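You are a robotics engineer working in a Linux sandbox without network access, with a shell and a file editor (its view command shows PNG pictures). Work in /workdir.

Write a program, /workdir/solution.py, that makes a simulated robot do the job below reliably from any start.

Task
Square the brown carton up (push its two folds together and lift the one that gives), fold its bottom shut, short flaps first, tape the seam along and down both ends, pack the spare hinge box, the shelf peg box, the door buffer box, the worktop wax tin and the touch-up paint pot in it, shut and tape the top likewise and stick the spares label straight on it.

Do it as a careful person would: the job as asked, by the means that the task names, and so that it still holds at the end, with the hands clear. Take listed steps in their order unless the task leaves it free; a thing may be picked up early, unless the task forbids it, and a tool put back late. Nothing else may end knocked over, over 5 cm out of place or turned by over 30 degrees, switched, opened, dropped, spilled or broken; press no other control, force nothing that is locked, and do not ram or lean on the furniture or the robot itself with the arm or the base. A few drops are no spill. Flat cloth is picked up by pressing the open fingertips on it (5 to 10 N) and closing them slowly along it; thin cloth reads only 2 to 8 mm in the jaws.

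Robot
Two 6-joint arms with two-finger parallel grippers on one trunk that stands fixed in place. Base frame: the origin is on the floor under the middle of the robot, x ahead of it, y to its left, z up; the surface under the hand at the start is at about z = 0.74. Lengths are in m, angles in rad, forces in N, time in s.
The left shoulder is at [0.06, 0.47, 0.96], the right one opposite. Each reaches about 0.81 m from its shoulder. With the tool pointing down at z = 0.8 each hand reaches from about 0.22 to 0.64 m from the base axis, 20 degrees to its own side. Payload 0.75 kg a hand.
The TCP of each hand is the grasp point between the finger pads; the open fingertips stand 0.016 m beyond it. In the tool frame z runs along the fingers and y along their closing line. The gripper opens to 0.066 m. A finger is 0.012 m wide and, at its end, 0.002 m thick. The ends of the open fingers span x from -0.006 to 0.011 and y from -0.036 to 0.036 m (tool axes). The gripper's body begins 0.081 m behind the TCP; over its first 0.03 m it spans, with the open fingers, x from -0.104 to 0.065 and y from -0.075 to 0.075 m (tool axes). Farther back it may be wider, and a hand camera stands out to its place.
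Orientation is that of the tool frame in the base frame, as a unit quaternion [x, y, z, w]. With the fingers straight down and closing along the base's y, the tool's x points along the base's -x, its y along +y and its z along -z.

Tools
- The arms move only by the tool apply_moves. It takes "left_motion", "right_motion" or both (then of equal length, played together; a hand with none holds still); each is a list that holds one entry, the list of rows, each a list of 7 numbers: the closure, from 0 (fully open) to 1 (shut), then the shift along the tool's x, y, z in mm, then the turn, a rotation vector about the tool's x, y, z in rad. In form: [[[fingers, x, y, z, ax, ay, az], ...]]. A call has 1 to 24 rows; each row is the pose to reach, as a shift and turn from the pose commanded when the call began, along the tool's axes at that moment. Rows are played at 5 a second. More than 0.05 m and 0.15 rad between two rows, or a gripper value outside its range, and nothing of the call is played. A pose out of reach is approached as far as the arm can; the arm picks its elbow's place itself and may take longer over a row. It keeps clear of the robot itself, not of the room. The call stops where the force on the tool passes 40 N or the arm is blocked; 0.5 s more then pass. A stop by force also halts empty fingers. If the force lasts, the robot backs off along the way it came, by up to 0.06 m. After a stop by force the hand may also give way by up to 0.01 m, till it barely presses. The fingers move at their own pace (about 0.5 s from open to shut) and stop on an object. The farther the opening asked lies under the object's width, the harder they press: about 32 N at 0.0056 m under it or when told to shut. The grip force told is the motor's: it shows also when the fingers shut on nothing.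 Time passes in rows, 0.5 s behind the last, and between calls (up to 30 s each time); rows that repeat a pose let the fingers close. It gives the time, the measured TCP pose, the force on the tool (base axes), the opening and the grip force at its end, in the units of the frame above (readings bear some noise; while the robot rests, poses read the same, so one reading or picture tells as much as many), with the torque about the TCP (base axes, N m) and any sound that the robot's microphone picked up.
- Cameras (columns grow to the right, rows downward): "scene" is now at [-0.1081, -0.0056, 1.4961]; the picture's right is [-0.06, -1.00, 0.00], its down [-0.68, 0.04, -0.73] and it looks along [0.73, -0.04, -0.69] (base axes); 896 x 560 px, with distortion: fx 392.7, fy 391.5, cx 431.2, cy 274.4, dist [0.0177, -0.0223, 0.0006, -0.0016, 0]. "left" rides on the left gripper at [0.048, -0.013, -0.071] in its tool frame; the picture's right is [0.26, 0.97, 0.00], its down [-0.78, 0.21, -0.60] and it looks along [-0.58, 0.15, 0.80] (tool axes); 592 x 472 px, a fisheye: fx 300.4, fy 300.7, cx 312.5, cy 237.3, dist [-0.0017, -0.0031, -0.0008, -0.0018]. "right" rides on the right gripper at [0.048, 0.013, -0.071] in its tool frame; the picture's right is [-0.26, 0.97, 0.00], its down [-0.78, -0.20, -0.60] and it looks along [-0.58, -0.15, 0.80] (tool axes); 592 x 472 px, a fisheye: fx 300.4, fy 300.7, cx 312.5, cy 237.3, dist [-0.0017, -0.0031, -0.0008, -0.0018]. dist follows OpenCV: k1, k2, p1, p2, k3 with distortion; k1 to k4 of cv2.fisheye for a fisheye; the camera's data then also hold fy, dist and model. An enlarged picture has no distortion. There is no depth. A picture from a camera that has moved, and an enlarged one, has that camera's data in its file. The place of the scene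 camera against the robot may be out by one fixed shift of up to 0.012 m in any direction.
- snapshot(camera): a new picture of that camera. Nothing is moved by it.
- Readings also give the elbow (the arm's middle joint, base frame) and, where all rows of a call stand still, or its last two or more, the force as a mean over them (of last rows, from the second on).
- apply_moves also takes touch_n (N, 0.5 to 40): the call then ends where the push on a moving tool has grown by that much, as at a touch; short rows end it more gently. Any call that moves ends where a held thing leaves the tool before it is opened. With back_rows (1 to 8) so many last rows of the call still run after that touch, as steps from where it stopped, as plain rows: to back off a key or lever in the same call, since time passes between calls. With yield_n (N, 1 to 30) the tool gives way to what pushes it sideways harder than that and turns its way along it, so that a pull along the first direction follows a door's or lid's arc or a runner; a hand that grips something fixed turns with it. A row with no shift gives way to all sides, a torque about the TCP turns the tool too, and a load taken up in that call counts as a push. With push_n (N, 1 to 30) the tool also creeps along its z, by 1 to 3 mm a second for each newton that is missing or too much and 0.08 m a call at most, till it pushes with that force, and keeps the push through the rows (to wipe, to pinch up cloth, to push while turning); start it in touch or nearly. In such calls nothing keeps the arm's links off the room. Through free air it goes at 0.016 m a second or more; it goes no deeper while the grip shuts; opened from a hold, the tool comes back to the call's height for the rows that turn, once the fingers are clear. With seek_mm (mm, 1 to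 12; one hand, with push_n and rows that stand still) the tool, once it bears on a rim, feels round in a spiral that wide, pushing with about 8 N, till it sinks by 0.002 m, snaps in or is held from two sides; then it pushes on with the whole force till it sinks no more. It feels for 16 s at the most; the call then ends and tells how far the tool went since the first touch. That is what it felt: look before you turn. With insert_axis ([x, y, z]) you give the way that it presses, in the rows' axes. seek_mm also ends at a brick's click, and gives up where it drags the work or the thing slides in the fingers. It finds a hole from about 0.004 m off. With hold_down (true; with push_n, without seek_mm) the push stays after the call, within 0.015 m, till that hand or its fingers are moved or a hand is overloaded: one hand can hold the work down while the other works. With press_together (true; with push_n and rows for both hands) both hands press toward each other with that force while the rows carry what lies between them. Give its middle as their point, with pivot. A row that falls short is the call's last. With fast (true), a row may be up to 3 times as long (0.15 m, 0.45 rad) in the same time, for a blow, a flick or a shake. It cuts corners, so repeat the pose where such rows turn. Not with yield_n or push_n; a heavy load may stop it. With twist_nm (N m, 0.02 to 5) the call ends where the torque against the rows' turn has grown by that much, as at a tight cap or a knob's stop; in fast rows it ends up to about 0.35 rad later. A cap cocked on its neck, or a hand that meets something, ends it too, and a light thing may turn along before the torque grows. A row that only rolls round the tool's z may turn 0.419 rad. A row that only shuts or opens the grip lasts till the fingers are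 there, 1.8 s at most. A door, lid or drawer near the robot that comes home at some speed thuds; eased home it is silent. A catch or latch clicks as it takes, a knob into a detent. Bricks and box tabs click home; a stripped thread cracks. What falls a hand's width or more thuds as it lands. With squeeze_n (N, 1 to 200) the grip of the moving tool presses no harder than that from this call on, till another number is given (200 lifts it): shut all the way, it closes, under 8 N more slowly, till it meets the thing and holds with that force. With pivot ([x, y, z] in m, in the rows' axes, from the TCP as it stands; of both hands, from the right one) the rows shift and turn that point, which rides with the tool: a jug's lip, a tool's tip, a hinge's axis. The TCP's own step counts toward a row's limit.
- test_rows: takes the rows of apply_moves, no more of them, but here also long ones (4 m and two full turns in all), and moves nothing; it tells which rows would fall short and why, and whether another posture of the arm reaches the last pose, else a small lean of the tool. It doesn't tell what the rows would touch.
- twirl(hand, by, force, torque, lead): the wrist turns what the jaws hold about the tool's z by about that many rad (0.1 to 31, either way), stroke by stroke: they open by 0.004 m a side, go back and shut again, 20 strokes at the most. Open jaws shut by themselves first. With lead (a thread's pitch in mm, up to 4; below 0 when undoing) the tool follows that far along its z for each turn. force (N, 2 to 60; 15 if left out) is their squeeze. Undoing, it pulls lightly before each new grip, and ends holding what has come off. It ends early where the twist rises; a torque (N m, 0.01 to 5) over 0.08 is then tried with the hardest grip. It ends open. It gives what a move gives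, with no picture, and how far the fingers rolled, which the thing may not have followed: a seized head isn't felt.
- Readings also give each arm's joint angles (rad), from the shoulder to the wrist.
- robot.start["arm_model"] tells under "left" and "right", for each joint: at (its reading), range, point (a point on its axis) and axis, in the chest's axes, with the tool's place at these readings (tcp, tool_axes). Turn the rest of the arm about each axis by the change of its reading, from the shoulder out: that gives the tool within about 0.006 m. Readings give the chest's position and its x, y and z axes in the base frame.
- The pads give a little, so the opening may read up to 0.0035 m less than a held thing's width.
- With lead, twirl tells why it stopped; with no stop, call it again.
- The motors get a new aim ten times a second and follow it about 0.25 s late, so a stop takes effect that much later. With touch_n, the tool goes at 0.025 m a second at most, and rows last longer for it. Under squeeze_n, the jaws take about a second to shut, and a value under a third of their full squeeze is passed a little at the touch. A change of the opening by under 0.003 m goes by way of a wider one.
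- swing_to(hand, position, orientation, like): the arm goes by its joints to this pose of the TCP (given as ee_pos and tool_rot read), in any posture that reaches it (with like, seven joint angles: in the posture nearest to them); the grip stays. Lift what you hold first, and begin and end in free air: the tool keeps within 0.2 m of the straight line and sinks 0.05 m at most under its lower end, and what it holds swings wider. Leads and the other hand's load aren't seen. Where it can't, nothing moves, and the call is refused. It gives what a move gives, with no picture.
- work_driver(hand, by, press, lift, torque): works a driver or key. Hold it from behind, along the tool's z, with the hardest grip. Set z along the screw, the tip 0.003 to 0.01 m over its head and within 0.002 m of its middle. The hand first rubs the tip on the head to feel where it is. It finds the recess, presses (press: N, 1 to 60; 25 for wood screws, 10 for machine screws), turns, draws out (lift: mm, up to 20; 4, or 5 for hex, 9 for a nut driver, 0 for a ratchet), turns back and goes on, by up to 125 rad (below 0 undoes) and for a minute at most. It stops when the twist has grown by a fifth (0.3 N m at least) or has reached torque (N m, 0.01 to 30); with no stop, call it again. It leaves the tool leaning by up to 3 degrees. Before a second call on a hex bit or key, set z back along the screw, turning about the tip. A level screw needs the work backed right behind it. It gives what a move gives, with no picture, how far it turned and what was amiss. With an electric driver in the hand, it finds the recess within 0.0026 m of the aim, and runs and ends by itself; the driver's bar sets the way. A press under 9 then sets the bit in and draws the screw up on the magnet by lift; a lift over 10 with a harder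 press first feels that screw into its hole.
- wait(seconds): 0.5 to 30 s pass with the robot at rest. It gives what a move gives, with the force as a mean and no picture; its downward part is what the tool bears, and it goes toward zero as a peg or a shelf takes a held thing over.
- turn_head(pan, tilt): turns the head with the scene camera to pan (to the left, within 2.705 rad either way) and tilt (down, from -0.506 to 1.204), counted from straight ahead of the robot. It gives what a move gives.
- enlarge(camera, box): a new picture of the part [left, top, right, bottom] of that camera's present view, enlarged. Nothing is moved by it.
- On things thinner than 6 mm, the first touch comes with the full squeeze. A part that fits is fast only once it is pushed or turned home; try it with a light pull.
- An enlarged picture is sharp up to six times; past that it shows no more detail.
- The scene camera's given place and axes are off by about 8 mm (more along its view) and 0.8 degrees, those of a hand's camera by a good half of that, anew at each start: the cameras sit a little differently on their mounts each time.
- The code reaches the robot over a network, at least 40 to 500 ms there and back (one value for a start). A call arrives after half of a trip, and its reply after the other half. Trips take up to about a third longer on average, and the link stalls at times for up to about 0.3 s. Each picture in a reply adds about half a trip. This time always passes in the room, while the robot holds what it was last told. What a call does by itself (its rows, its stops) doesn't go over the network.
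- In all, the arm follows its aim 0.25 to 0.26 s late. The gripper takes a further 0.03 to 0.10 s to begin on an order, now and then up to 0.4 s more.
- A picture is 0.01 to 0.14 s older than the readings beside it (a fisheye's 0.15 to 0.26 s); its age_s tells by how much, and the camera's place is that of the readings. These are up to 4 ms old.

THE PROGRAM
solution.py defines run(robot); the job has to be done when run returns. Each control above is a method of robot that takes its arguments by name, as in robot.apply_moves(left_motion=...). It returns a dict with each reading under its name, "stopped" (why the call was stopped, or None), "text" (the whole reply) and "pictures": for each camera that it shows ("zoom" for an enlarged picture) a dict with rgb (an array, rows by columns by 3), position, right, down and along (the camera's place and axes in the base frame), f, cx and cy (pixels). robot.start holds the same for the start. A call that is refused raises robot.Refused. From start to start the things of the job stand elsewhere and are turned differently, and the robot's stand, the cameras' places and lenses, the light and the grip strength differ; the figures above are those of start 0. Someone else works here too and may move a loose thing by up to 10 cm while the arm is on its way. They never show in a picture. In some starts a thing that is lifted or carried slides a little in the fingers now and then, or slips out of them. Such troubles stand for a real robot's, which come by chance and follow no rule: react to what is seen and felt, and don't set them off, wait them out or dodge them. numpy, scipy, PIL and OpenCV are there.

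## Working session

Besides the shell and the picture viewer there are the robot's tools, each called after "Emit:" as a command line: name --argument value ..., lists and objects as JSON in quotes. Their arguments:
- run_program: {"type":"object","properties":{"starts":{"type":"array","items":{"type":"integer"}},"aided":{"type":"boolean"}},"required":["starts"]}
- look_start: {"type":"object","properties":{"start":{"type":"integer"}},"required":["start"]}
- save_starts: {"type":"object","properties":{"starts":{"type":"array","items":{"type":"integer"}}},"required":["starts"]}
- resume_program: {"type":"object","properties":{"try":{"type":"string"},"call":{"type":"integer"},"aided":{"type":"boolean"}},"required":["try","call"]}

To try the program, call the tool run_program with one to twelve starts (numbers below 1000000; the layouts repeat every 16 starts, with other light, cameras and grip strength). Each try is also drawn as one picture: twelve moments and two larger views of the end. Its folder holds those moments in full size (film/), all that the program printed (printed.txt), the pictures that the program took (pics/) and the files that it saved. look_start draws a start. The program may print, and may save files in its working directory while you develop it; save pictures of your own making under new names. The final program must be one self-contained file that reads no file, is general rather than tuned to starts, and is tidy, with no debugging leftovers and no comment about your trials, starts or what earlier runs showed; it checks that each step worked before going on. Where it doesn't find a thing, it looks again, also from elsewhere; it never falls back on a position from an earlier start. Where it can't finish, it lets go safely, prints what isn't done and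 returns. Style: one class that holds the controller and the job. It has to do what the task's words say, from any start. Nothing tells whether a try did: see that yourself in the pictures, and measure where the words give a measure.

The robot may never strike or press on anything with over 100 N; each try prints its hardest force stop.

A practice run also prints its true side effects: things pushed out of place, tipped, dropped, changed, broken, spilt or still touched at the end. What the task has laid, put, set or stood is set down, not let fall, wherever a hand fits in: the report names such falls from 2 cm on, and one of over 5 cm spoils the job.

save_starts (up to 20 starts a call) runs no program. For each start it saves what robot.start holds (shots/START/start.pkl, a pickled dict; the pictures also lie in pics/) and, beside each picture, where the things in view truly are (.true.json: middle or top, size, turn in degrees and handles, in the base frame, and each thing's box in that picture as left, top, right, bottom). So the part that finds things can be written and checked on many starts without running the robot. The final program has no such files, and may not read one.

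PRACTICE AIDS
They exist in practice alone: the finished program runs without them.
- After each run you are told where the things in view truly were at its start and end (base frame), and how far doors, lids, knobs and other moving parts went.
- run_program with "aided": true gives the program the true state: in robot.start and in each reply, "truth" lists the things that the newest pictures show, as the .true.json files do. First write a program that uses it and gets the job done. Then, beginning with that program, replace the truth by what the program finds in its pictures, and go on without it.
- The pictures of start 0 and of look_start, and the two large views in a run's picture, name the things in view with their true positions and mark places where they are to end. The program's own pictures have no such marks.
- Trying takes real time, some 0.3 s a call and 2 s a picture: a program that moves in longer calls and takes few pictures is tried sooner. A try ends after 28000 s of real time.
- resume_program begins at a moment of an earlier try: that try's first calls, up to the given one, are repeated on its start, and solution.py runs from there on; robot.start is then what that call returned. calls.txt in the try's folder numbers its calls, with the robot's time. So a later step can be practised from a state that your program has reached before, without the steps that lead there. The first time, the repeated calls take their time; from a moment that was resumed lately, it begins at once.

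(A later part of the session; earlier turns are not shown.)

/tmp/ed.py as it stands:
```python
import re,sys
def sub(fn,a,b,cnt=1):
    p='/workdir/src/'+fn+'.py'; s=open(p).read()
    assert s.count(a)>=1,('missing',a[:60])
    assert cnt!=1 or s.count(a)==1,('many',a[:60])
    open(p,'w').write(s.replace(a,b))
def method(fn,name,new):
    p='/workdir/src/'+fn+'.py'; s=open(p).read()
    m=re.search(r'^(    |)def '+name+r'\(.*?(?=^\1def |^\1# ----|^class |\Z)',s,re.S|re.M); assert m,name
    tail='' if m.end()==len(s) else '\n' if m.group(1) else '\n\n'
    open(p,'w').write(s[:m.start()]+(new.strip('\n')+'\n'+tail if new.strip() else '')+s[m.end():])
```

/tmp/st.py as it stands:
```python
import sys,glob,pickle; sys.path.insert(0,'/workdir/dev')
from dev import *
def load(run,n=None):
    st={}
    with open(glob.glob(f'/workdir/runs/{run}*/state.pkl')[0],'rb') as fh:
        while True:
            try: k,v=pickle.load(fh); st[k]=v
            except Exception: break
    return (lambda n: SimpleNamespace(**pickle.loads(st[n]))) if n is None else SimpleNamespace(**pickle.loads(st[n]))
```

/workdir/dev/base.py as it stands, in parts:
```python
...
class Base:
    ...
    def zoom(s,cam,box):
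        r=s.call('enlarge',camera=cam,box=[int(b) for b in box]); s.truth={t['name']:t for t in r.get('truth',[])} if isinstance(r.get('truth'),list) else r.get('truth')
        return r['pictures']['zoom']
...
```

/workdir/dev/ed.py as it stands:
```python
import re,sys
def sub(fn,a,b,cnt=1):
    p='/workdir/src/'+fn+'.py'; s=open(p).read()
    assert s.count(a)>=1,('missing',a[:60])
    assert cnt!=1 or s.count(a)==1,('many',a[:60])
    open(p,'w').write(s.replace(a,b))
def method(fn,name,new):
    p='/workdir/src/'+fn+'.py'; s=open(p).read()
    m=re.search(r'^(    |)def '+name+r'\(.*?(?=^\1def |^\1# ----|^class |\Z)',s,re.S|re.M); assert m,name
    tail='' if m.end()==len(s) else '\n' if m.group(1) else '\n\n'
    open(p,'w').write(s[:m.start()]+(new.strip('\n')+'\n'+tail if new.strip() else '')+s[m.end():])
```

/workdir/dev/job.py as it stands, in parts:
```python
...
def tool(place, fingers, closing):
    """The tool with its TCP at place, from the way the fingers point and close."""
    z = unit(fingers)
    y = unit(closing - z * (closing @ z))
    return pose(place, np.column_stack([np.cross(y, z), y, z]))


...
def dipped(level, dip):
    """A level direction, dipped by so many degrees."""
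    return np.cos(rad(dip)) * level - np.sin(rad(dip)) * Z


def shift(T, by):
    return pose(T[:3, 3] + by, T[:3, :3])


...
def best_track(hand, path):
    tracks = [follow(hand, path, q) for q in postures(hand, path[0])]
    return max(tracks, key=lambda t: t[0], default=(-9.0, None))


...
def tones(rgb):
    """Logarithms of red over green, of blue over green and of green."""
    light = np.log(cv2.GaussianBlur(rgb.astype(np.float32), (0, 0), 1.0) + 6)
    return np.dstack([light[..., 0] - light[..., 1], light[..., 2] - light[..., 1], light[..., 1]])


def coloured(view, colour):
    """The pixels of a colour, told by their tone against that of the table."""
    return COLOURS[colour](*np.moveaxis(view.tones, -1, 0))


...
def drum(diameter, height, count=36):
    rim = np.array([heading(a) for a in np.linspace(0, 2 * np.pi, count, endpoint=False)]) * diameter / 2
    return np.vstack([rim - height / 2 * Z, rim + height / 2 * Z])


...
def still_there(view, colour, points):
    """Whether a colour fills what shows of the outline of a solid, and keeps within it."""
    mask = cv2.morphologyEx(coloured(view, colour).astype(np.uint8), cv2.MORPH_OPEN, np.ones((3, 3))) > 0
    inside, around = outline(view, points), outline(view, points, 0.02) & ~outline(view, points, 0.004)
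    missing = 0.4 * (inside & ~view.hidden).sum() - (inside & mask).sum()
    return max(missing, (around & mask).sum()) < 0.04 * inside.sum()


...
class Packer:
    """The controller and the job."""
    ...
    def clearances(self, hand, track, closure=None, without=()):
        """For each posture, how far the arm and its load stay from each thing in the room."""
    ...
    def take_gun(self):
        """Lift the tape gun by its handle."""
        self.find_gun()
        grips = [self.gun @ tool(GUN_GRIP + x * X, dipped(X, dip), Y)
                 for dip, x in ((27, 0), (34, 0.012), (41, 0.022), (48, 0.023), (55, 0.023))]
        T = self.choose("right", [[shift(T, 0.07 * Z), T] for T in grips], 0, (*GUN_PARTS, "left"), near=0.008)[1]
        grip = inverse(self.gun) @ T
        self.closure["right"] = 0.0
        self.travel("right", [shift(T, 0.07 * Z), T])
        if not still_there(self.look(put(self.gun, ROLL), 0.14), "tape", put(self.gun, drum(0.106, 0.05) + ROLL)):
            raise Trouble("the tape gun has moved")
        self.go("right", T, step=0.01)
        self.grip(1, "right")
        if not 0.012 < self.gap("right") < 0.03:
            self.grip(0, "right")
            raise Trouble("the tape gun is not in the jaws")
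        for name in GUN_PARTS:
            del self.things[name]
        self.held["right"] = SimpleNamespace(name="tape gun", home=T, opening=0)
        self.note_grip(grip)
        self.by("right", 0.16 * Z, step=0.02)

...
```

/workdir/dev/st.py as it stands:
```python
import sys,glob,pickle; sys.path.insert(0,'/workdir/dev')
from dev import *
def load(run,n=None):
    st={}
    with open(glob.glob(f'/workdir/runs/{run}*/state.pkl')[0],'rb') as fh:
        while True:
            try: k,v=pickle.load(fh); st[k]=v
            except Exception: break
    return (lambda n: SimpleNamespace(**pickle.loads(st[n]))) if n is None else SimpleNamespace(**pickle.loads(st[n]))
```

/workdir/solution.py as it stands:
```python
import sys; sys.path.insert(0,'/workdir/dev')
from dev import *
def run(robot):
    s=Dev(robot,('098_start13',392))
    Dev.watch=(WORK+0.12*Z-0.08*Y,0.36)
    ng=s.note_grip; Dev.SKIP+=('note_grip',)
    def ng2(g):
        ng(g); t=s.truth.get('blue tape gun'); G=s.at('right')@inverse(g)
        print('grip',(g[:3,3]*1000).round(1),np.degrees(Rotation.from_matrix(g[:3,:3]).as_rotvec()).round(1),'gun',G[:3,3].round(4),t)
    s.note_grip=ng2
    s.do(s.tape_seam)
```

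View /workdir/tmp/m.png

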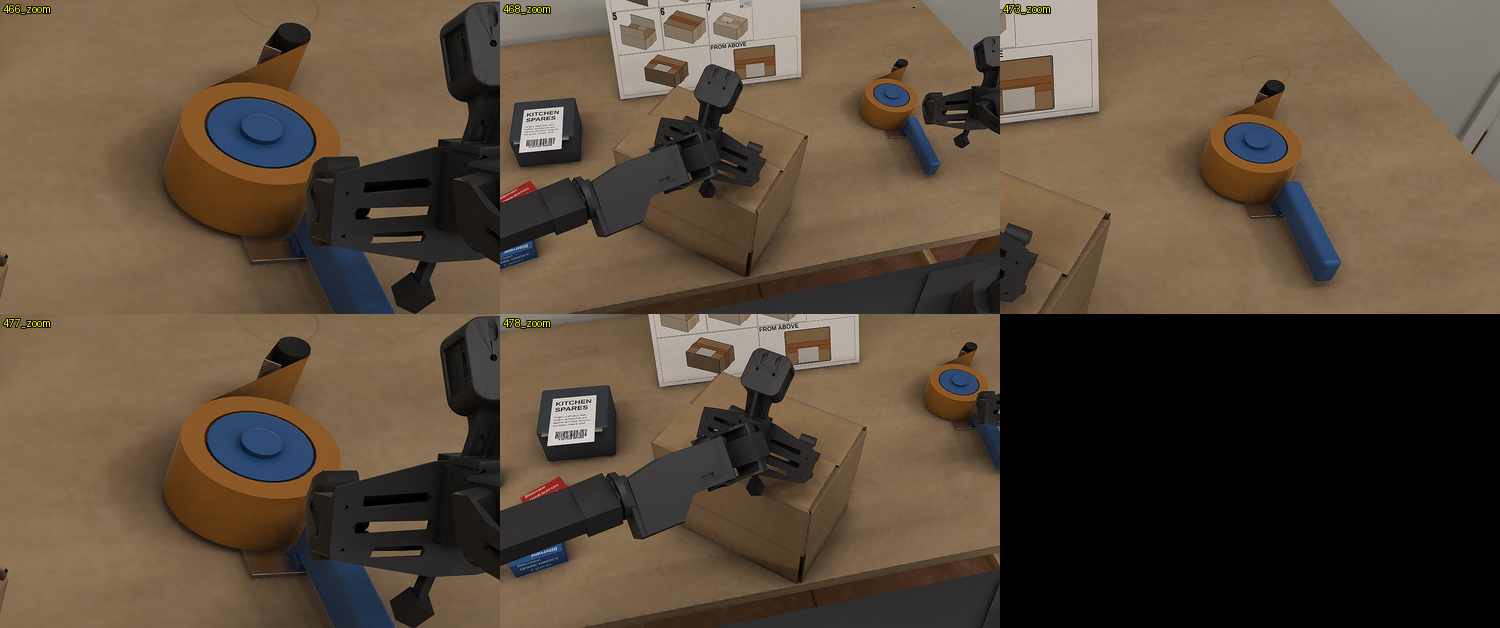

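```bash
cd /workdir; cat >> dev/st.py <<'EOF'
def views(run):
    d=glob.glob(f'/workdir/runs/{run}*')[0]; out={}
    pics=[(json.load(open(j)),j[:-5]+'.png') for j in sorted(glob.glob(d+'/pics/*zoom.json'),key=lambda f:int(f.split('/')[-1].split('_')[0]))]; k=0
    with open(d+'/views.pkl','rb') as fh:
        while True:
            try: v=pickle.load(fh)
            except Exception: break
            while abs(pics[k][0]['f']-v.f)>0.06 or abs(pics[k][0]['cx']-v.centre[0])>0.06 or abs(pics[k][0]['cy']-v.centre[1])>0.06: k+=1
            v.file=pics[k][1]; k+=1; out[v.n]=v
    return out
def fill(v):
    v.rgb=cv2.imread(v.file)[...,::-1].copy(); v.fields={}; v.tones=tones(v.rgb)-v.table
    solid=cv2.morphologyEx(coloured(v,"dark").astype(np.uint8),cv2.MORPH_OPEN,np.ones((9,9))); v.hidden=cv2.dilate(solid,np.ones((9,9)))>0
    return v
EOF
python3 - <<'EOF'
import sys; sys.path.insert(0,'/workdir/dev')
from ed import *
sub('75_tape','''"tape", put(self.gun, drum(0.106, 0.05) + ROLL)):''','''"bluish", put(self.gun, drum(0.072, 0) + ROLL + 0.024 * Z)):''')
EOF
cd dev; python3 -c "
from st import *
V=views('099'); n=max(k for k in V if k<417); v=fill(V[n]); s=load('099',n); print(n,list(V))
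for dx,dy in ((0,0),(0.003,0),(0.006,0),(0,0.006),(0.01,0)):
    G=shift(s.gun,[dx,dy,0]); print(still_there(v,'bluish',put(G,drum(0.072,0)+ROLL+0.024*Z)),still_there(v,'tape',put(G,drum(0.106,0.05)+ROLL)))
"; cd ..; sed -i "s/    s.do(s.tape_seam)/    s.see_carton(0.025,6,3); s.do(s.tape_seam)/" solution.py
```

```text
413 [393, 397, 403, 407, 413, 417, 418]
True False
True True
True True
True False
False False
```

Emit:
resume_program --try "098_start13" --call 392 --aided true

```text
start 13: the program ran to its end; ended at 879 s after 14 calls; force stops 0; side effects: spares carton back bottom is still touched; spares carton front bottom is still touched; spares gun is still touched; picture: runs/100_start13/film.png
truly, at the start (base frame, m): brown carton middle [0.487, -0.142, 0.742], turned -112.0 degrees; spare hinge box middle [0.392, 0.192, 0.757], turned 100.0 degrees; brown carton inside top [0.445, -0.126, 0.828], turned -112.0 degrees; shelf peg box middle [0.338, 0.027, 0.753], turned -52.0 degrees; door buffer box middle [0.494, 0.179, 0.755], turned -62.0 degrees; worktop wax tin middle [0.37, 0.286, 0.753], turned -118.0 degrees; touch-up paint pot middle [0.48, 0.069, 0.765], turned -167.0 degrees; spares label middle [0.609, 0.121, 0.815], turned -94.0 degrees; brown carton left bottom flap middle [0.416, -0.076, 0.749], turned to 0.0 degrees (shut 90.0, open 0.0); brown carton front bottom flap middle [0.399, -0.107, 0.742], turned to 0.0 degrees (shut 90.0, open 0.0); brown carton back bottom flap middle [0.337, -0.265, 0.752], turned to 0.0 degrees (shut 90.0, open 0.0); brown carton left wall middle [0.499, -0.109, 0.749], turned to 2.0 degrees (shut 90.0, open 0.0); label feeder middle [0.635, 0.119, 0.777], turned -94.0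 degrees; brown carton back wall middle [0.424, -0.3, 0.752], turned to 178.0 degrees (shut 90.0, open 0.0); brown carton left top flap middle [0.583, -0.143, 0.749], turned to 0.0 degrees (shut 90.0, open 0.0); brown carton front top flap middle [0.574, -0.177, 0.742], turned to 0.0 degrees (shut 90.0, open 0.0)
truly, at the end (base frame, m): brown carton middle [0.339, -0.097, 0.876], turned -132.0 degrees; spare hinge box middle [0.392, 0.192, 0.757], turned 100.0 degrees; brown carton inside top [0.404, -0.156, 0.921], turned -132.0 degrees; shelf peg box middle [0.46, 0.38, 0.753], turned -134.0 degrees; door buffer box middle [0.494, 0.179, 0.755], turned -62.0 degrees; worktop wax tin middle [0.37, 0.286, 0.753], turned -118.0 degrees; touch-up paint pot middle [0.561, 0.278, 0.765], turned -169.0 degrees; spares label middle [0.609, 0.121, 0.815], turned -94.0 degrees; brown carton right bottom flap middle [0.35, -0.216, 0.919], turned to 95.2 degrees (shut 90.0, open 0.0); brown carton front bottom flap middle [0.371, -0.126, 0.929], turned to 87.9 degrees (shut 90.0, open 0.0); brown carton back bottom flap middle [0.433, -0.188, 0.927], turned to 90.5 degrees (shut 90.0, open 0.0); blue tape gun middle [0.544, -0.593, 0.909], turned -7.0 degrees; brown carton right wall middle [0.32, -0.247, 0.876], turned to 88.7 degrees (shut 90.0, open 0.0); brown carton left bottom flap middle [0.455, -0.098, 0.921], turned to 92.4 degrees (shut 90.0, open 0.0); brown carton back wall middle [0.465, -0.217, 0.876], turned to 91.3 degrees (shut 90.0, open 0.0); brown carton left wall middle [0.484, -0.067, 0.876], turned to 88.7 degrees (shut 90.0, open 0.0)
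truly, parts that move: brown carton left bottom flap turns from 90 (shut) to 0 (open) degrees: 0 at the start, 0 to 92.4 on the way, 92.4 at the end; brown carton front bottom flap turns from 90 (shut) to 0 (open) degrees: 0 at the start, 0 to 87.9 on the way, 87.9 at the end; brown carton back bottom flap turns from 90 (shut) to 0 (open) degrees: 0 at the start, 0 to 90.5 on the way, 90.5 at the end; brown carton left wall turns from 90 (shut) to 0 (open) degrees: 2 at the start, 2 to 88.7 on the way, 88.7 at the end; brown carton back wall turns from 90 (shut) to 0 (open) degrees: 178 at the start, 91.3 to 178 on the way, 91.3 at the end; brown carton left top flap turns from 90 (shut) to 0 (open) degrees: 0 at the start, 0 to 0 on the way, 0 at the end; brown carton front top flap turns from 90 (shut) to 0 (open) degrees: 0 at the start, 0 to 1.9 on the way, 1.9 at the end; brown carton right bottom flap turns from 90 (shut) to 0 (open) degrees: 95.2 at the start, 95.2 to 95.2 on the way, 95.2 at the end
[393] C 0.403 -0.159 48 89 f0.32 e1,-3,-0 w88.7 t90 |90/92 90/88 90/95 90/90
400 take_g:1636 e1,-3,-0 w88.7 t90 [92 88 95 90] l[-1,2,-3]F[1,-3,14] r[12,-3,20]F[-8,3,30]
402 take_g:1637 e1,-3,-0 w88.7 t90 [92 88 95 90] l[-1,2,-1]F[0,-3,15] r[12,-3,20]F[-8,3,29]
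grip [-66. -17.  -4.] [  0. 124.   0.] gun [ 0.5576 -0.6008  0.7931] {'name': 'blue tape gun', 'centre': [0.555, -0.596, 0.773], 'size': [0.307, 0.125, 0.058], 'yaw': -7.0, 'tilt': 6, 'foot_top_z': [0.728, 0.818], 'handles': [[0.46, -0.602, 0.763]]}
404 take_g:1645 e1,-3,-0 w88.7 t90 [92 88 95 90] l[-1,2,-1]F[-1,-2,16] r[3,1,1]F[-1,1,-6]
TROUBLE tape_seam the robot refuses: it found no way there; nothing moved [('tape_seam', 1690), ('see_gun', 1652), ('travel', 793)]
[405]  | l [ 0.376 -0.18   0.944] e[0. 0. 0.] 0.0d F[-1. -2. 16.] g65.9 | r [ 0.48  -0.604  0.926] e[0. 0. 0.] 0.0d F[-1.  1. -6.] g21.7
```

```bash
cd /workdir; python3 dev/mont.py last -4 2 640; cd dev; python3 -c "
from st import *
L=load('100')
for n in (399,401,403,404):
    try: s=L(n); print(n,s.q['right'].round(2))
    except KeyError: pass
st=L(397); s=Packer.__new__(Packer); s.__dict__.update(st.__dict__)
for dip,x in ((20,0),(27,0),(34,0),(41,0),(48,0)):
    T=s.gun@tool(GUN_GRIP+x*X,dipped(X,dip),Y); room,tr=best_track('right',[shift(T,0.07*Z),T]); print(dip,round(room,2),tr[-1].round(2),s.clearances('right',tr,0,('table',*GUN_PARTS,'left')).min(axis=0).round(3), s.clearances('right',tr,0,('left',)).min(axis=0).round(3)[[0,-3,-2,-1]])
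print(list(s.things))
"; tail -3 ../runs/100*/calls.txt; sed -n 73,79p steps.py; grep -n "^GRIP" steps.py
```

```text
/workdir/runs/100_start13 4 (1280, 804)
399 [-0.42  0.61  2.34 -0.33 -0.8   0.07]
401 [-0.42  0.61  2.34 -0.33 -0.8   0.07]
403 [-0.42  0.05  2.35 -0.85 -0.31  0.66]
404 [-0.42  0.05  2.35 -0.85 -0.31  0.66]
20 0.45 [-0.46  0.77  2.39 -0.32 -1.24 -0.01] [-0.012  0.053  0.273  0.664  0.664  0.775  0.604  0.2    0.785  0.865  0.345  0.276  0.213  0.214] [-0.012  0.276  0.213  0.214]
27 0.54 [-0.44  0.68  2.4  -0.32 -1.04  0.02] [-0.     0.064  0.273  0.665  0.665  0.776  0.603  0.201  0.785  0.866  0.343  0.276  0.211  0.212] [-0.     0.276  0.211  0.212]
34 0.62 [-0.43  0.6   2.38 -0.33 -0.83  0.06] [0.011 0.082 0.274 0.667 0.665 0.778 0.602 0.202 0.785 0.867 0.34  0.276 0.211 0.211] [0.011 0.276 0.211 0.211]
41 0.68 [-0.42  0.54  2.35 -0.37 -0.62  0.12] [0.023 0.103 0.275 0.669 0.666 0.78  0.602 0.203 0.785 0.868 0.339 0.278 0.211 0.211] [0.011 0.278 0.211 0.211]
48 0.59 [-0.4   0.49  2.3  -0.46 -0.41  0.23] [0.034 0.125 0.276 0.671 0.667 0.782 0.601 0.205 0.785 0.869 0.337 0.281 0.212 0.212] [0.01  0.281 0.212 0.212]
['trunk', 'leaflet', 'spare hinge box', 'door buffer box', 'worktop wax tin', 'label feeder', 'tape gun', 'carton', 'touch-up paint pot', 'shelf peg box', "gun's handle", "gun's head", 'far flap', 'left flap', 'near flap', 'right flap']
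403 877.8 s apply_moves
404 878.0 s enlarge
405 878.4 s enlarge
def gunat(P,pitch,fwd):
    u=np.cos(pitch)*fwd-np.sin(pitch)*Z; v=np.sin(pitch)*fwd+np.cos(pitch)*Z
    return along(pose(P,np.column_stack([u,v,np.cross(u,v)])),-ROLLER)@GRIP
def takegun(s,G):
    T=G@GRIP; s.grip(0,'right'); s.things.pop('blue tape gun',None); s.travel('right',[shift(T,0.1*Z),T])
    s.go('right',shift(T,0.04*Z)); s.go('right',T,step=0.01); s.grip(1,'right')
    s.load['right']=(4.5,np.c_[put(inverse(GRIP),GUN[:,:3]),GUN[:,3]]); s.nose['right']=put(inverse(GRIP),ROLLER); s.by('right',0.2*Z,step=0.02)
```

```bash
cd /workdir; ls; wc -l src/*.py; cat solution.py; cat src/75_tape.py
```

```text
dev
pics
runs
shots
solution.py
src
start0
tmp
   77 src/00_head.py
  211 src/10_geom.py
  284 src/20_vision.py
  256 src/30_motion.py
  191 src/40_eyes.py
  119 src/50_goods.py
  258 src/60_carton.py
  215 src/70_flaps.py
   98 src/75_tape.py
  101 src/80_pack.py
   33 src/90_job.py
 1843 total
import sys; sys.path.insert(0,'/workdir/dev')
from dev import *
def run(robot):
    s=Dev(robot,('098_start13',392))
    Dev.watch=(WORK+0.12*Z-0.08*Y,0.36)
    ng=s.note_grip; Dev.SKIP+=('note_grip',)
    def ng2(g):
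        ng(g); t=s.truth.get('blue tape gun'); G=s.at('right')@inverse(g)
        print('grip',(g[:3,3]*1000).round(1),np.degrees(Rotation.from_matrix(g[:3,:3]).as_rotvec()).round(1),'gun',G[:3,3].round(4),t)
    s.note_grip=ng2
    s.see_carton(0.025,6,3); s.do(s.tape_seam)

    # ---- the tape ----

    def gun_pose(self, roller, pitch, ahead):
        """The tool pose that brings the held gun's roller to a point, its nose pitched down by so many degrees."""
        u, v = dipped(ahead, pitch), dipped(ahead, pitch - 90)
        return along(pose(roller, np.column_stack([u, v, np.cross(u, v)])), -ROLLER) @ self.held["right"].grip

    def note_grip(self, grip):
        self.held["right"].grip = grip
        self.load["right"] = (4.5, np.c_[put(inverse(grip), GUN_BALLS[:, :3]), GUN_BALLS[:, 3]])
        self.nose["right"] = put(inverse(grip), ROLLER)

    def take_gun(self):
        """Lift the tape gun by its handle."""
        self.find_gun()
        grips = [self.gun @ tool(GUN_GRIP + x * X, dipped(X, dip), Y)
                 for dip, x in ((27, 0), (34, 0.012), (41, 0.022), (48, 0.023), (55, 0.023))]
        T = self.choose("right", [[shift(T, 0.07 * Z), T] for T in grips], 0, (*GUN_PARTS, "left"), near=0.008)[1]
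        grip = inverse(self.gun) @ T
        self.closure["right"] = 0.0
        self.travel("right", [shift(T, 0.07 * Z), T])
        if not still_there(self.look(put(self.gun, ROLL), 0.14), "bluish", put(self.gun, drum(0.072, 0) + ROLL + 0.024 * Z)):
            raise Trouble("the tape gun has moved")
        self.go("right", T, step=0.01)
        self.grip(1, "right")
        if not 0.012 < self.gap("right") < 0.03:
            self.grip(0, "right")
            raise Trouble("the tape gun is not in the jaws")
        for name in GUN_PARTS:
            del self.things[name]
        self.held["right"] = SimpleNamespace(name="tape gun", home=T, opening=0)
        self.note_grip(grip)
        self.by("right", 0.16 * Z, step=0.02)

    def see_gun(self):
        """Find how the gun sits in the jaws, from its roll as seen in a few poses."""
        sights, roll = [], drum(0.106, 0.05) + ROLL
        for place, yaw in (([0.45, -0.42, 0.9], 5), ([0.44, -0.3, 0.98], 30), ([0.42, -0.33, 0.92], 60)):
            with suppress(NoRoom):
                self.travel("right", self.choose("right", [[self.gun_pose(np.add(place, [0, 0, up]), 50, heading(rad(yaw)))] for up in (0, 0.04)]))
                middle = put(self.at("right") @ inverse(self.held["right"].grip), ROLL)
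                view = self.look(middle, 0.13)
                near = outline(view, put(self.at("right") @ inverse(self.held["right"].grip), roll), 0.025)
                scale = pixels_per_metre(view, middle)
                sights += [(view, self.at("right"), pixels, roll)
                           for pixels in blobs(coloured(view, "tape") & near, 0.02 * scale, (0.03 * scale) ** 2)[:1]]
        if len(sights) < 2:
            raise Trouble("the tape gun is not to be seen in the hand")
        handle = pose(self.held["right"].grip[:3, 3])
        T, misfit = fit_outline([(*rest, corners - handle[:3, 3]) for *rest, corners in sights],
                                [inverse(self.held["right"].grip) @ handle], np.array([0.003, 0.001, 0.003, 0.02, 0.08, 0.02]))
        if misfit > 0.004:
            raise Trouble("the tape gun sits badly in the hand")
        self.note_grip(handle @ inverse(T))

    def return_gun(self):
        home = self.held["right"].home
        self.set_down("right", [shift(home, 0.08 * Z), home])
        self.nose["right"] = TIP * Z
        self.note_gun()

    def run_tape(self, marks):
        _, f, _ = self.frame()
        path = [self.gun_pose(self.top() + (x * f + z * Z) / 1000, pitch, f) for x, z, pitch, _, _ in marks]
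        return path, [ahead * f + up * Z for *_, ahead, up in marks]

    def tape_seam(self):
        """Tape up the far wall, along the seam and down the near wall, while the left hand holds the flaps."""
        for tries_left in (2, 1, 0):
            try:
                self.take_gun()
                break
            except Trouble:
                if not tries_left or "right" in self.held:
                    raise
                self.back_off("right")
                self.park("right")
        self.see_gun()
        self.see_carton(0.008, 3, 2)
        _, f, n = self.frame()
        (first, first_push), (second, second_push) = self.run_tape(TAPE_ON), self.run_tape(TAPE_OFF)
        self.travel("right", first + second)
        self.go("right", first[1:], push=first_push[1:], step=0.005, turn=0.04)
        aside = shift(self.aim["left"], 0.06 * n + 0.05 * f)
        self.go("left", [shift(self.aim["left"], 0.03 * Z + 0.03 * n), shift(aside, 0.03 * Z), shift(aside, 0.005 * Z)], step=0.012)
        self.go("left", aside, push=-14 * Z, step=0.004)
        self.heard = ""
        self.go("right", second, push=second_push, step=0.006, turn=0.04)
        self.by("left", 0.04 * Z + 0.03 * n, step=0.012)
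        cut = "snap" in self.heard
        self.return_gun()
        self.park()
        self.see_carton(0.02, 6, 3, (0, 45, 0, 45))
        if min(self.bend(LEFT), self.bend(RIGHT)) < 80 or not cut:
            raise Trouble("the tape does not hold the flaps")
        self.carton.upper[:] = np.pi / 2
        self.note_carton()
```

View /workdir/tmp/m.png

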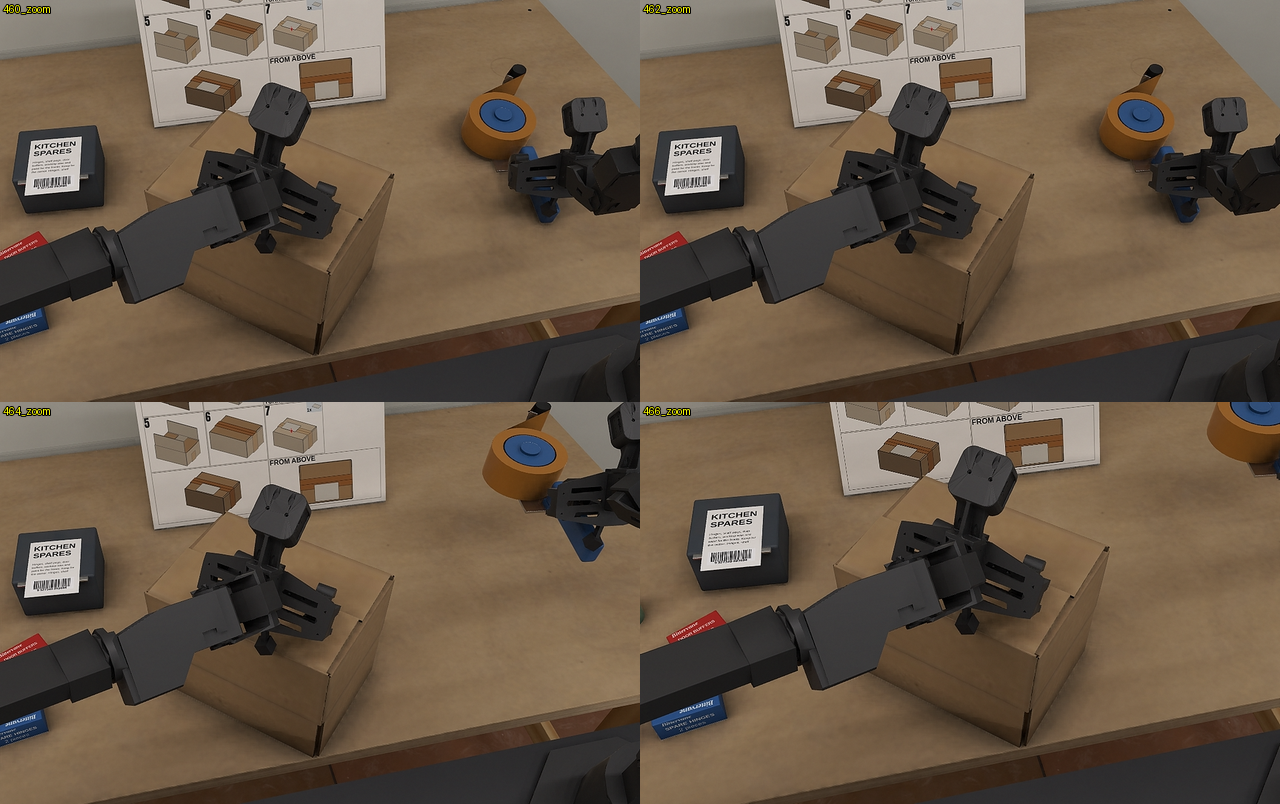

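```bash
cd /workdir; cat src/00_head.py src/10_geom.py
```

```text
"""Squares, shuts, tapes, packs and labels a folding carton with two arms."""
import re
from contextlib import suppress
from itertools import groupby, product
from types import SimpleNamespace

import cv2
import numpy as np
from scipy import ndimage
from scipy.optimize import least_squares
from scipy.spatial.transform import Rotation

X, Y, Z = np.eye(3)
HANDS = ("left", "right")
rad = np.radians

# The arms: shoulders, links, joint ranges, and how far each joint trails its aim.
SHOULDER = {"left": np.array([0.06, 0.47, 0.96]), "right": np.array([0.06, -0.47, 0.96])}
UPPER, CRANK, FORE, HAND = np.hypot(0.3, 0.06), np.arctan2(0.06, 0.3), 0.3, 0.2
Q_MIN = np.array([-3.054, -1.815, 0.035, -3.054, -1.832, -3.054])
Q_MAX = np.array([3.054, 1.221, 3.106, 3.054, 2.199, 3.054])
MIRROR = {"left": np.array([-1, 1, 1, -1, 1, -1]), "right": np.ones(6)}
FRICTION = np.array([0.005, 0.0098, 0.0088, 0.0036, 0.0032, 0.006])
GIVE = np.array([0.0095, 0.003, 0.0065, 0.012, 0.012, 0.04])
FARTHEST_LEAD = 0.057
FLANGE = np.array([[0.0, 0, 1], [0, 1, 0], [-1, 0, 0]])
TIP, JAW, TABLE = 0.016, 0.066, 0.74
FINGER = np.array([(x, y, 0.0155) for x in (-0.0012, 0.0084) for y in (0.0003, 0.0012)]
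                  + [(x, y, -0.012) for x in (-0.0114, 0.0137) for y in (0.0028, 0.0135)])
WORK, WORK_YAW = np.array([0.41, -0.145, TABLE]), rad(47)
PARKS = {"left": [0.3, 0.5, 1.08], "right": [0.26, -0.66, 1.1]}

# The carton: half its inner length and width, and the hinges of its short and long flaps from its middle.
LENGTH, WIDTH, HINGE, FLAP, BOARD = 0.12, 0.085, (0.047, 0.0505), 0.085, 0.0037
INVERTED, UPRIGHT = TABLE + HINGE[1] + FLAP, TABLE + HINGE[1] + BOARD
FLAPS = ("far flap", "left flap", "near flap", "right flap")
FAR, LEFT, NEAR, RIGHT = range(4)

# Colours, by log(red / green), log(blue / green) and log(green), each less that of the table.
COLOURS = {
    "blue": lambda u, v, w: (u < -0.45) & (v > 0.55),
    "bluish": lambda u, v, w: (u < -0.4) & (v > 0.4),
    "yellow": lambda u, v, w: (u < 0.13) & (v < -0.45),
    "red": lambda u, v, w: (u > 0.55) & (v > -0.12),
    "orange": lambda u, v, w: (u > 0.3) & (v < -0.4 * u) & (v > -1.75 * u),
    "green": lambda u, v, w: (u < -0.2) & (v < -0.65 * u) & (v < 0.25),
    "tape": lambda u, v, w: (v < -0.28) & (u > -0.2 * v) & (v < -1.6 * u),
    "white": lambda u, v, w: (w > 0.1) & (v > 0.15) & (u > -0.33) & (u < 0),
    "dark": lambda u, v, w: (w < -0.5) & (v > 0.13) & (u < -0.03) & (u > -0.42),
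}
COMPASS = np.array([np.cos(rad(np.arange(0, 360, 7.5))), np.sin(rad(np.arange(0, 360, 7.5)))])

# The goods: colour, size and whether they are round; then their places in the carton, out of the short flaps' way.
GOODS = {
    "spare hinge box": ("blue", np.array([0.078, 0.050, 0.034]), False),
    "shelf peg box": ("yellow", np.array([0.058, 0.040, 0.026]), False),
    "door buffer box": ("red", np.array([0.070, 0.036, 0.030]), False),
    "worktop wax tin": ("orange", np.array([0.052, 0.052, 0.027]), True),
    "touch-up paint pot": ("green", np.array([0.042, 0.042, 0.050]), True),
}
BERTHS = dict(zip(GOODS, np.array([(0, -35, -3), (0, -35, 31), (0, -35, 57), (35, 38, 0), (-19, 55, -2)]) / 1000))
# The tape gun, x from handle to roller and z along the roll's axis: its parts, and balls that enclose it.
HANDLE, ROLL, ROLLER = np.array([-0.088, -0.017, 0]), np.array([0.035, 0.0095, 0.001]), np.array([0.142, -0.0505, 0])
GUN_PARTS = {"tape gun": (ROLL, (0.052, 0.052, 0.028)), "gun's handle": (HANDLE, (0.064, 0.012, 0.016)),
             "gun's head": ((0.11, -0.035, 0), (0.045, 0.03, 0.028))}
GUN_GRIP = np.array([-0.078, -0.017, -0.004])
GUN_BALLS = np.array([[0.02, 0, -0.004, 0.03], [0.036, 0.01, 0, 0.058], [0.142, -0.051, 0.012, 0.017],
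                      [0.142, -0.051, -0.012, 0.017], [0.1, -0.03, 0, 0.03], [-0.14, -0.017, 0, 0.02]])
# The roller's way in mm from the middle of the carton's top, the gun's pitch, and its push ahead and upward in N.
TAPE_ON = [(175, 50, 53, 0, 0), (150, 30, 53, 0, 0), (147, -22, 62, 0, 0), (134, -22, 65, -6, 0), (134, 5, 58, -5, 0),
           (133, 20, 56, -3, 0), (118, 28, 56, 0, 0), (108, 14, 56, 0, -3), (80, 12, 60, 0, -7), (35, 12, 64, 0, -7)]
TAPE_OFF = [(-40, 12, 54, 0, -7), (-110, 12, 45, 0, -7), (-122, 12, 30, 0, -5), (-138, 2, 28, 0, 0), (-132, -18, 26, 5, 0),
            (-117, -12, 26, 5, 0), (-117, -60, 26, 5, 0), (-124, -60, 40, 5, 0), (-130, -60, 49, 5, 0),
            (-165, -55, 49, 0, 0), (-170, 60, 50, 0, 0)]
LABEL = np.array([0.114, 0.076, 0])
LEVEL_DOUBT = np.array([0.05, 0.05, 0, 0, 0, 1])


class Trouble(Exception):
    """A step did not work."""


class NoRoom(Trouble):
    """No way was found to do a step; nothing has moved."""


class Slip(Trouble):
    """What a hand held has left it."""


# ---- poses (4 x 4 matrices) ----

def unit(v):
    return np.asarray(v, float) / np.linalg.norm(v)


def heading(yaw):
    return np.array([np.cos(yaw), np.sin(yaw), 0.0])


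def wrap(angle, period=2 * np.pi):
    return (angle + period / 2) % period - period / 2


def pose(place, axes=np.eye(3)):
    T = np.eye(4)
    T[:3, :3], T[:3, 3] = axes, place
    return T


def flat(place, yaw):
    return pose(place, Rotation.from_rotvec(yaw * Z).as_matrix())


def yaw_of(T):
    return np.arctan2(T[1, 0], T[0, 0])


def tool(place, fingers, closing):
    """The tool with its TCP at place, from the way the fingers point and close."""
    z = unit(fingers)
    y = unit(closing - z * (closing @ z))
    return pose(place, np.column_stack([np.cross(y, z), y, z]))


def tip(place, fingers, closing, side=0.0):
    """Likewise with the fingertips at place, or the one that stands side off the middle."""
    return along(tool(place, fingers, closing), [0, side, -TIP])


def dipped(level, dip):
    """A level direction, dipped by so many degrees."""
    return np.cos(rad(dip)) * level - np.sin(rad(dip)) * Z


def shift(T, by):
    return pose(T[:3, 3] + by, T[:3, :3])


def along(T, by):
    return shift(T, T[:3, :3] @ np.asarray(by, float))


def turned(T, axis, angle, about):
    R = Rotation.from_rotvec(axis * angle).as_matrix()
    return pose(about + R @ (T[:3, 3] - about), R @ T[:3, :3])


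def nudge(change, about=np.zeros(3)):
    """The motion by a shift and a turn about a point, six numbers in all."""
    R = Rotation.from_rotvec(change[3:]).as_matrix()
    return pose(about + change[:3] - R @ about, R)


def put(T, points):
    return np.asarray(points, float) @ T[:3, :3].T + T[:3, 3]


def inverse(T):
    return np.linalg.inv(T)


def turn_between(A, B):
    return Rotation.from_matrix(B[:3, :3] @ A[:3, :3].T).as_rotvec()


def between(A, B, t):
    R = Rotation.from_rotvec(turn_between(A, B) * t).as_matrix()
    return pose(A[:3, 3] * (1 - t) + B[:3, 3] * t, R @ A[:3, :3])


def steps(A, B, step, turn):
    far = np.linalg.norm(A[:3, 3] - B[:3, 3]) / step
    return max(1, int(np.ceil(max(far, np.linalg.norm(turn_between(A, B)) / turn) - 1e-6)))


def box_distance(T, half, points):
    out = np.abs((points - T[:3, 3]) @ T[:3, :3]) - half
    return np.linalg.norm(np.maximum(out, 0), axis=-1) + np.minimum(out.max(axis=-1), 0)


# ---- arm kinematics ----

def links(hand, q):
    """Elbow, wrist, forearm axes and tool axes for one or many sets of joint angles."""
    q = np.asarray(q)
    upper = Rotation.from_euler("ZY", q[..., :2]).as_matrix()
    fore = Rotation.from_euler("ZY", np.stack([q[..., 0], q[..., 1] + q[..., 2] - np.pi / 2], -1)).as_matrix()
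    elbow = SHOULDER[hand] + upper @ [0.06, 0, 0.3]
    axes = fore @ Rotation.from_euler("XYX", q[..., 3:]).as_matrix() @ FLANGE
    return elbow, elbow + FORE * fore[..., 0], fore, axes


def forward(hand, q):
    _, wrist, _, axes = links(hand, q)
    return pose(wrist + HAND * axes[:, 2], axes)


def postures(hand, T):
    """The two sets of joint angles that give a tool pose; none if it is too far."""
    w = T[:3, 3] - HAND * T[:3, 2] - SHOULDER[hand]
    d = np.linalg.norm(w)
    if not 0.05 < d < UPPER + FORE - 1e-4:
        return []
    q0 = np.arctan2(w[1], w[0])
    q1 = np.arccos(w[2] / d) - np.arccos((UPPER ** 2 + d * d - FORE ** 2) / (2 * UPPER * d)) - CRANK
    q2 = np.pi - np.arccos((UPPER ** 2 + FORE ** 2 - d * d) / (2 * UPPER * FORE)) + CRANK
    c0, s0, c, s = np.cos(q0), np.sin(q0), np.sin(q1 + q2), -np.cos(q1 + q2)
    M = np.array([[c0 * c, s0 * c, -s], [-s0, c0, 0], [c0 * s, s0 * s, c]]) @ T[:3, :3] @ FLANGE.T
    bend = np.arccos(np.clip(M[0, 0], -1, 1))
    return [np.array([q0, q1, q2, np.arctan2(k * M[1, 0], -k * M[2, 0]), k * bend,
                      np.arctan2(k * M[0, 1], k * M[0, 2])]) for k in (1, -1)]


def nearest_posture(hand, T, q):
    """The posture for a tool pose with the wrist bent the same way as in q, if there is one."""
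    return (postures(hand, T) or [None, None])[int(q[4] < 0)]


def leeway(q):
    """How far a posture is from the joints' ends and from the stretched arm, in rad."""
    return min((q - Q_MIN).min(), (Q_MAX - q).min(), q[2] - CRANK - 0.2)


def follow(hand, path, q):
    """The postures along a path of poses, from q on, and their least leeway."""
    track, least = [q], leeway(q)
    for A, B in zip(path, path[1:]):
        n = steps(A, B, 0.04, 0.15)
        for i in range(1, n + 1):
            q = nearest_posture(hand, between(A, B, i / n) if i < n else B, track[-1])
            if q is None:
                return -9.0, np.array(track)
            least = min(least, leeway(q), 0.9 - np.abs(q - track[-1]).max())
            track.append(q)
    return least, np.array(track)


def best_track(hand, path):
    tracks = [follow(hand, path, q) for q in postures(hand, path[0])]
    return max(tracks, key=lambda t: t[0], default=(-9.0, None))


def levers(hand, q, point):
    """Rows that turn a force at point into the torque on each joint."""
    elbow, wrist, fore, axes = links(hand, q)
    pitch = fore[:, 1] * np.cos(q[3]) + fore[:, 2] * np.sin(q[3])
    pivots = np.array([SHOULDER[hand], SHOULDER[hand], elbow, wrist, wrist, wrist])
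    return np.cross([Z, fore[:, 1], fore[:, 1], fore[:, 0], pitch, axes[:, 2]], point - pivots)


def sag(hand, q):
    """How far the arm's own weight bends each joint."""
    elbow, wrist, _, axes = links(hand, q)
    out = heading(q[0])
    e, w = (elbow - SHOULDER[hand]) @ out, (wrist - SHOULDER[hand]) @ out
    p = w + HAND * axes[:, 2] @ out
    lift = levers(hand, q, wrist + HAND * axes[:, 2])[:, 2]
    return np.array([0, 0.0195 * w + 0.022 * e + 0.0136 * p, 0.021 * (w - e) + 0.008 * (p - e),
                     -0.044 * lift[3], -0.025 * lift[4], 0])


def hand_balls(closure):
    """The gripper as balls (x, y, z, radius) in the tool frame."""
    g = JAW / 2 * (1 - closure)
    pairs = [(0.002, g + 0.002, 0.009, 0.007), (0.002, g + 0.007, -0.012, 0.012), (0, g + 0.012, -0.035, 0.018),
             (0, g + 0.014, -0.062, 0.024), (0, 0.047, -0.108, 0.031)]
    middle = [(0, 0, -0.11, 0.036), (0.05, 0, -0.08, 0.017), (-0.05, 0, -0.125, 0.022), (-0.083, 0, -0.108, 0.03),
              (0, 0, -0.155, 0.036), (0, 0, -HAND, 0.042)]
    return np.array([(x, k * y, z, r) for x, y, z, r in pairs for k in (1, -1)] + middle)


def finger_ends(T, gap=JAW):
    return put(T, np.vstack([(FINGER[:4] + gap / 2 * Y) * [1, side, 1] for side in (1, -1)]))


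def resting(T, z, gap=JAW):
    """A tool pose raised or lowered till its fingertips reach down to z."""
    return shift(T, (z - finger_ends(T, gap)[:, 2].min()) * Z)


def arm_balls(hand, q, balls):
    """Middles and radii of the arm's balls for many postures, given those that ride with the tool."""
    elbow, wrist, _, axes = links(hand, q)
    riding = wrist[:, None] + (balls[:, :3] + HAND * Z) @ axes.transpose(0, 2, 1)
    fore = elbow[:, None] + np.array([0, 0.2, 0.4, 0.6, 0.8])[:, None] * (wrist - elbow)[:, None]
    return np.concatenate([riding, fore], axis=1), np.r_[balls[:, 3], 0.055, 0.045, 0.04, 0.04, 0.04]
```

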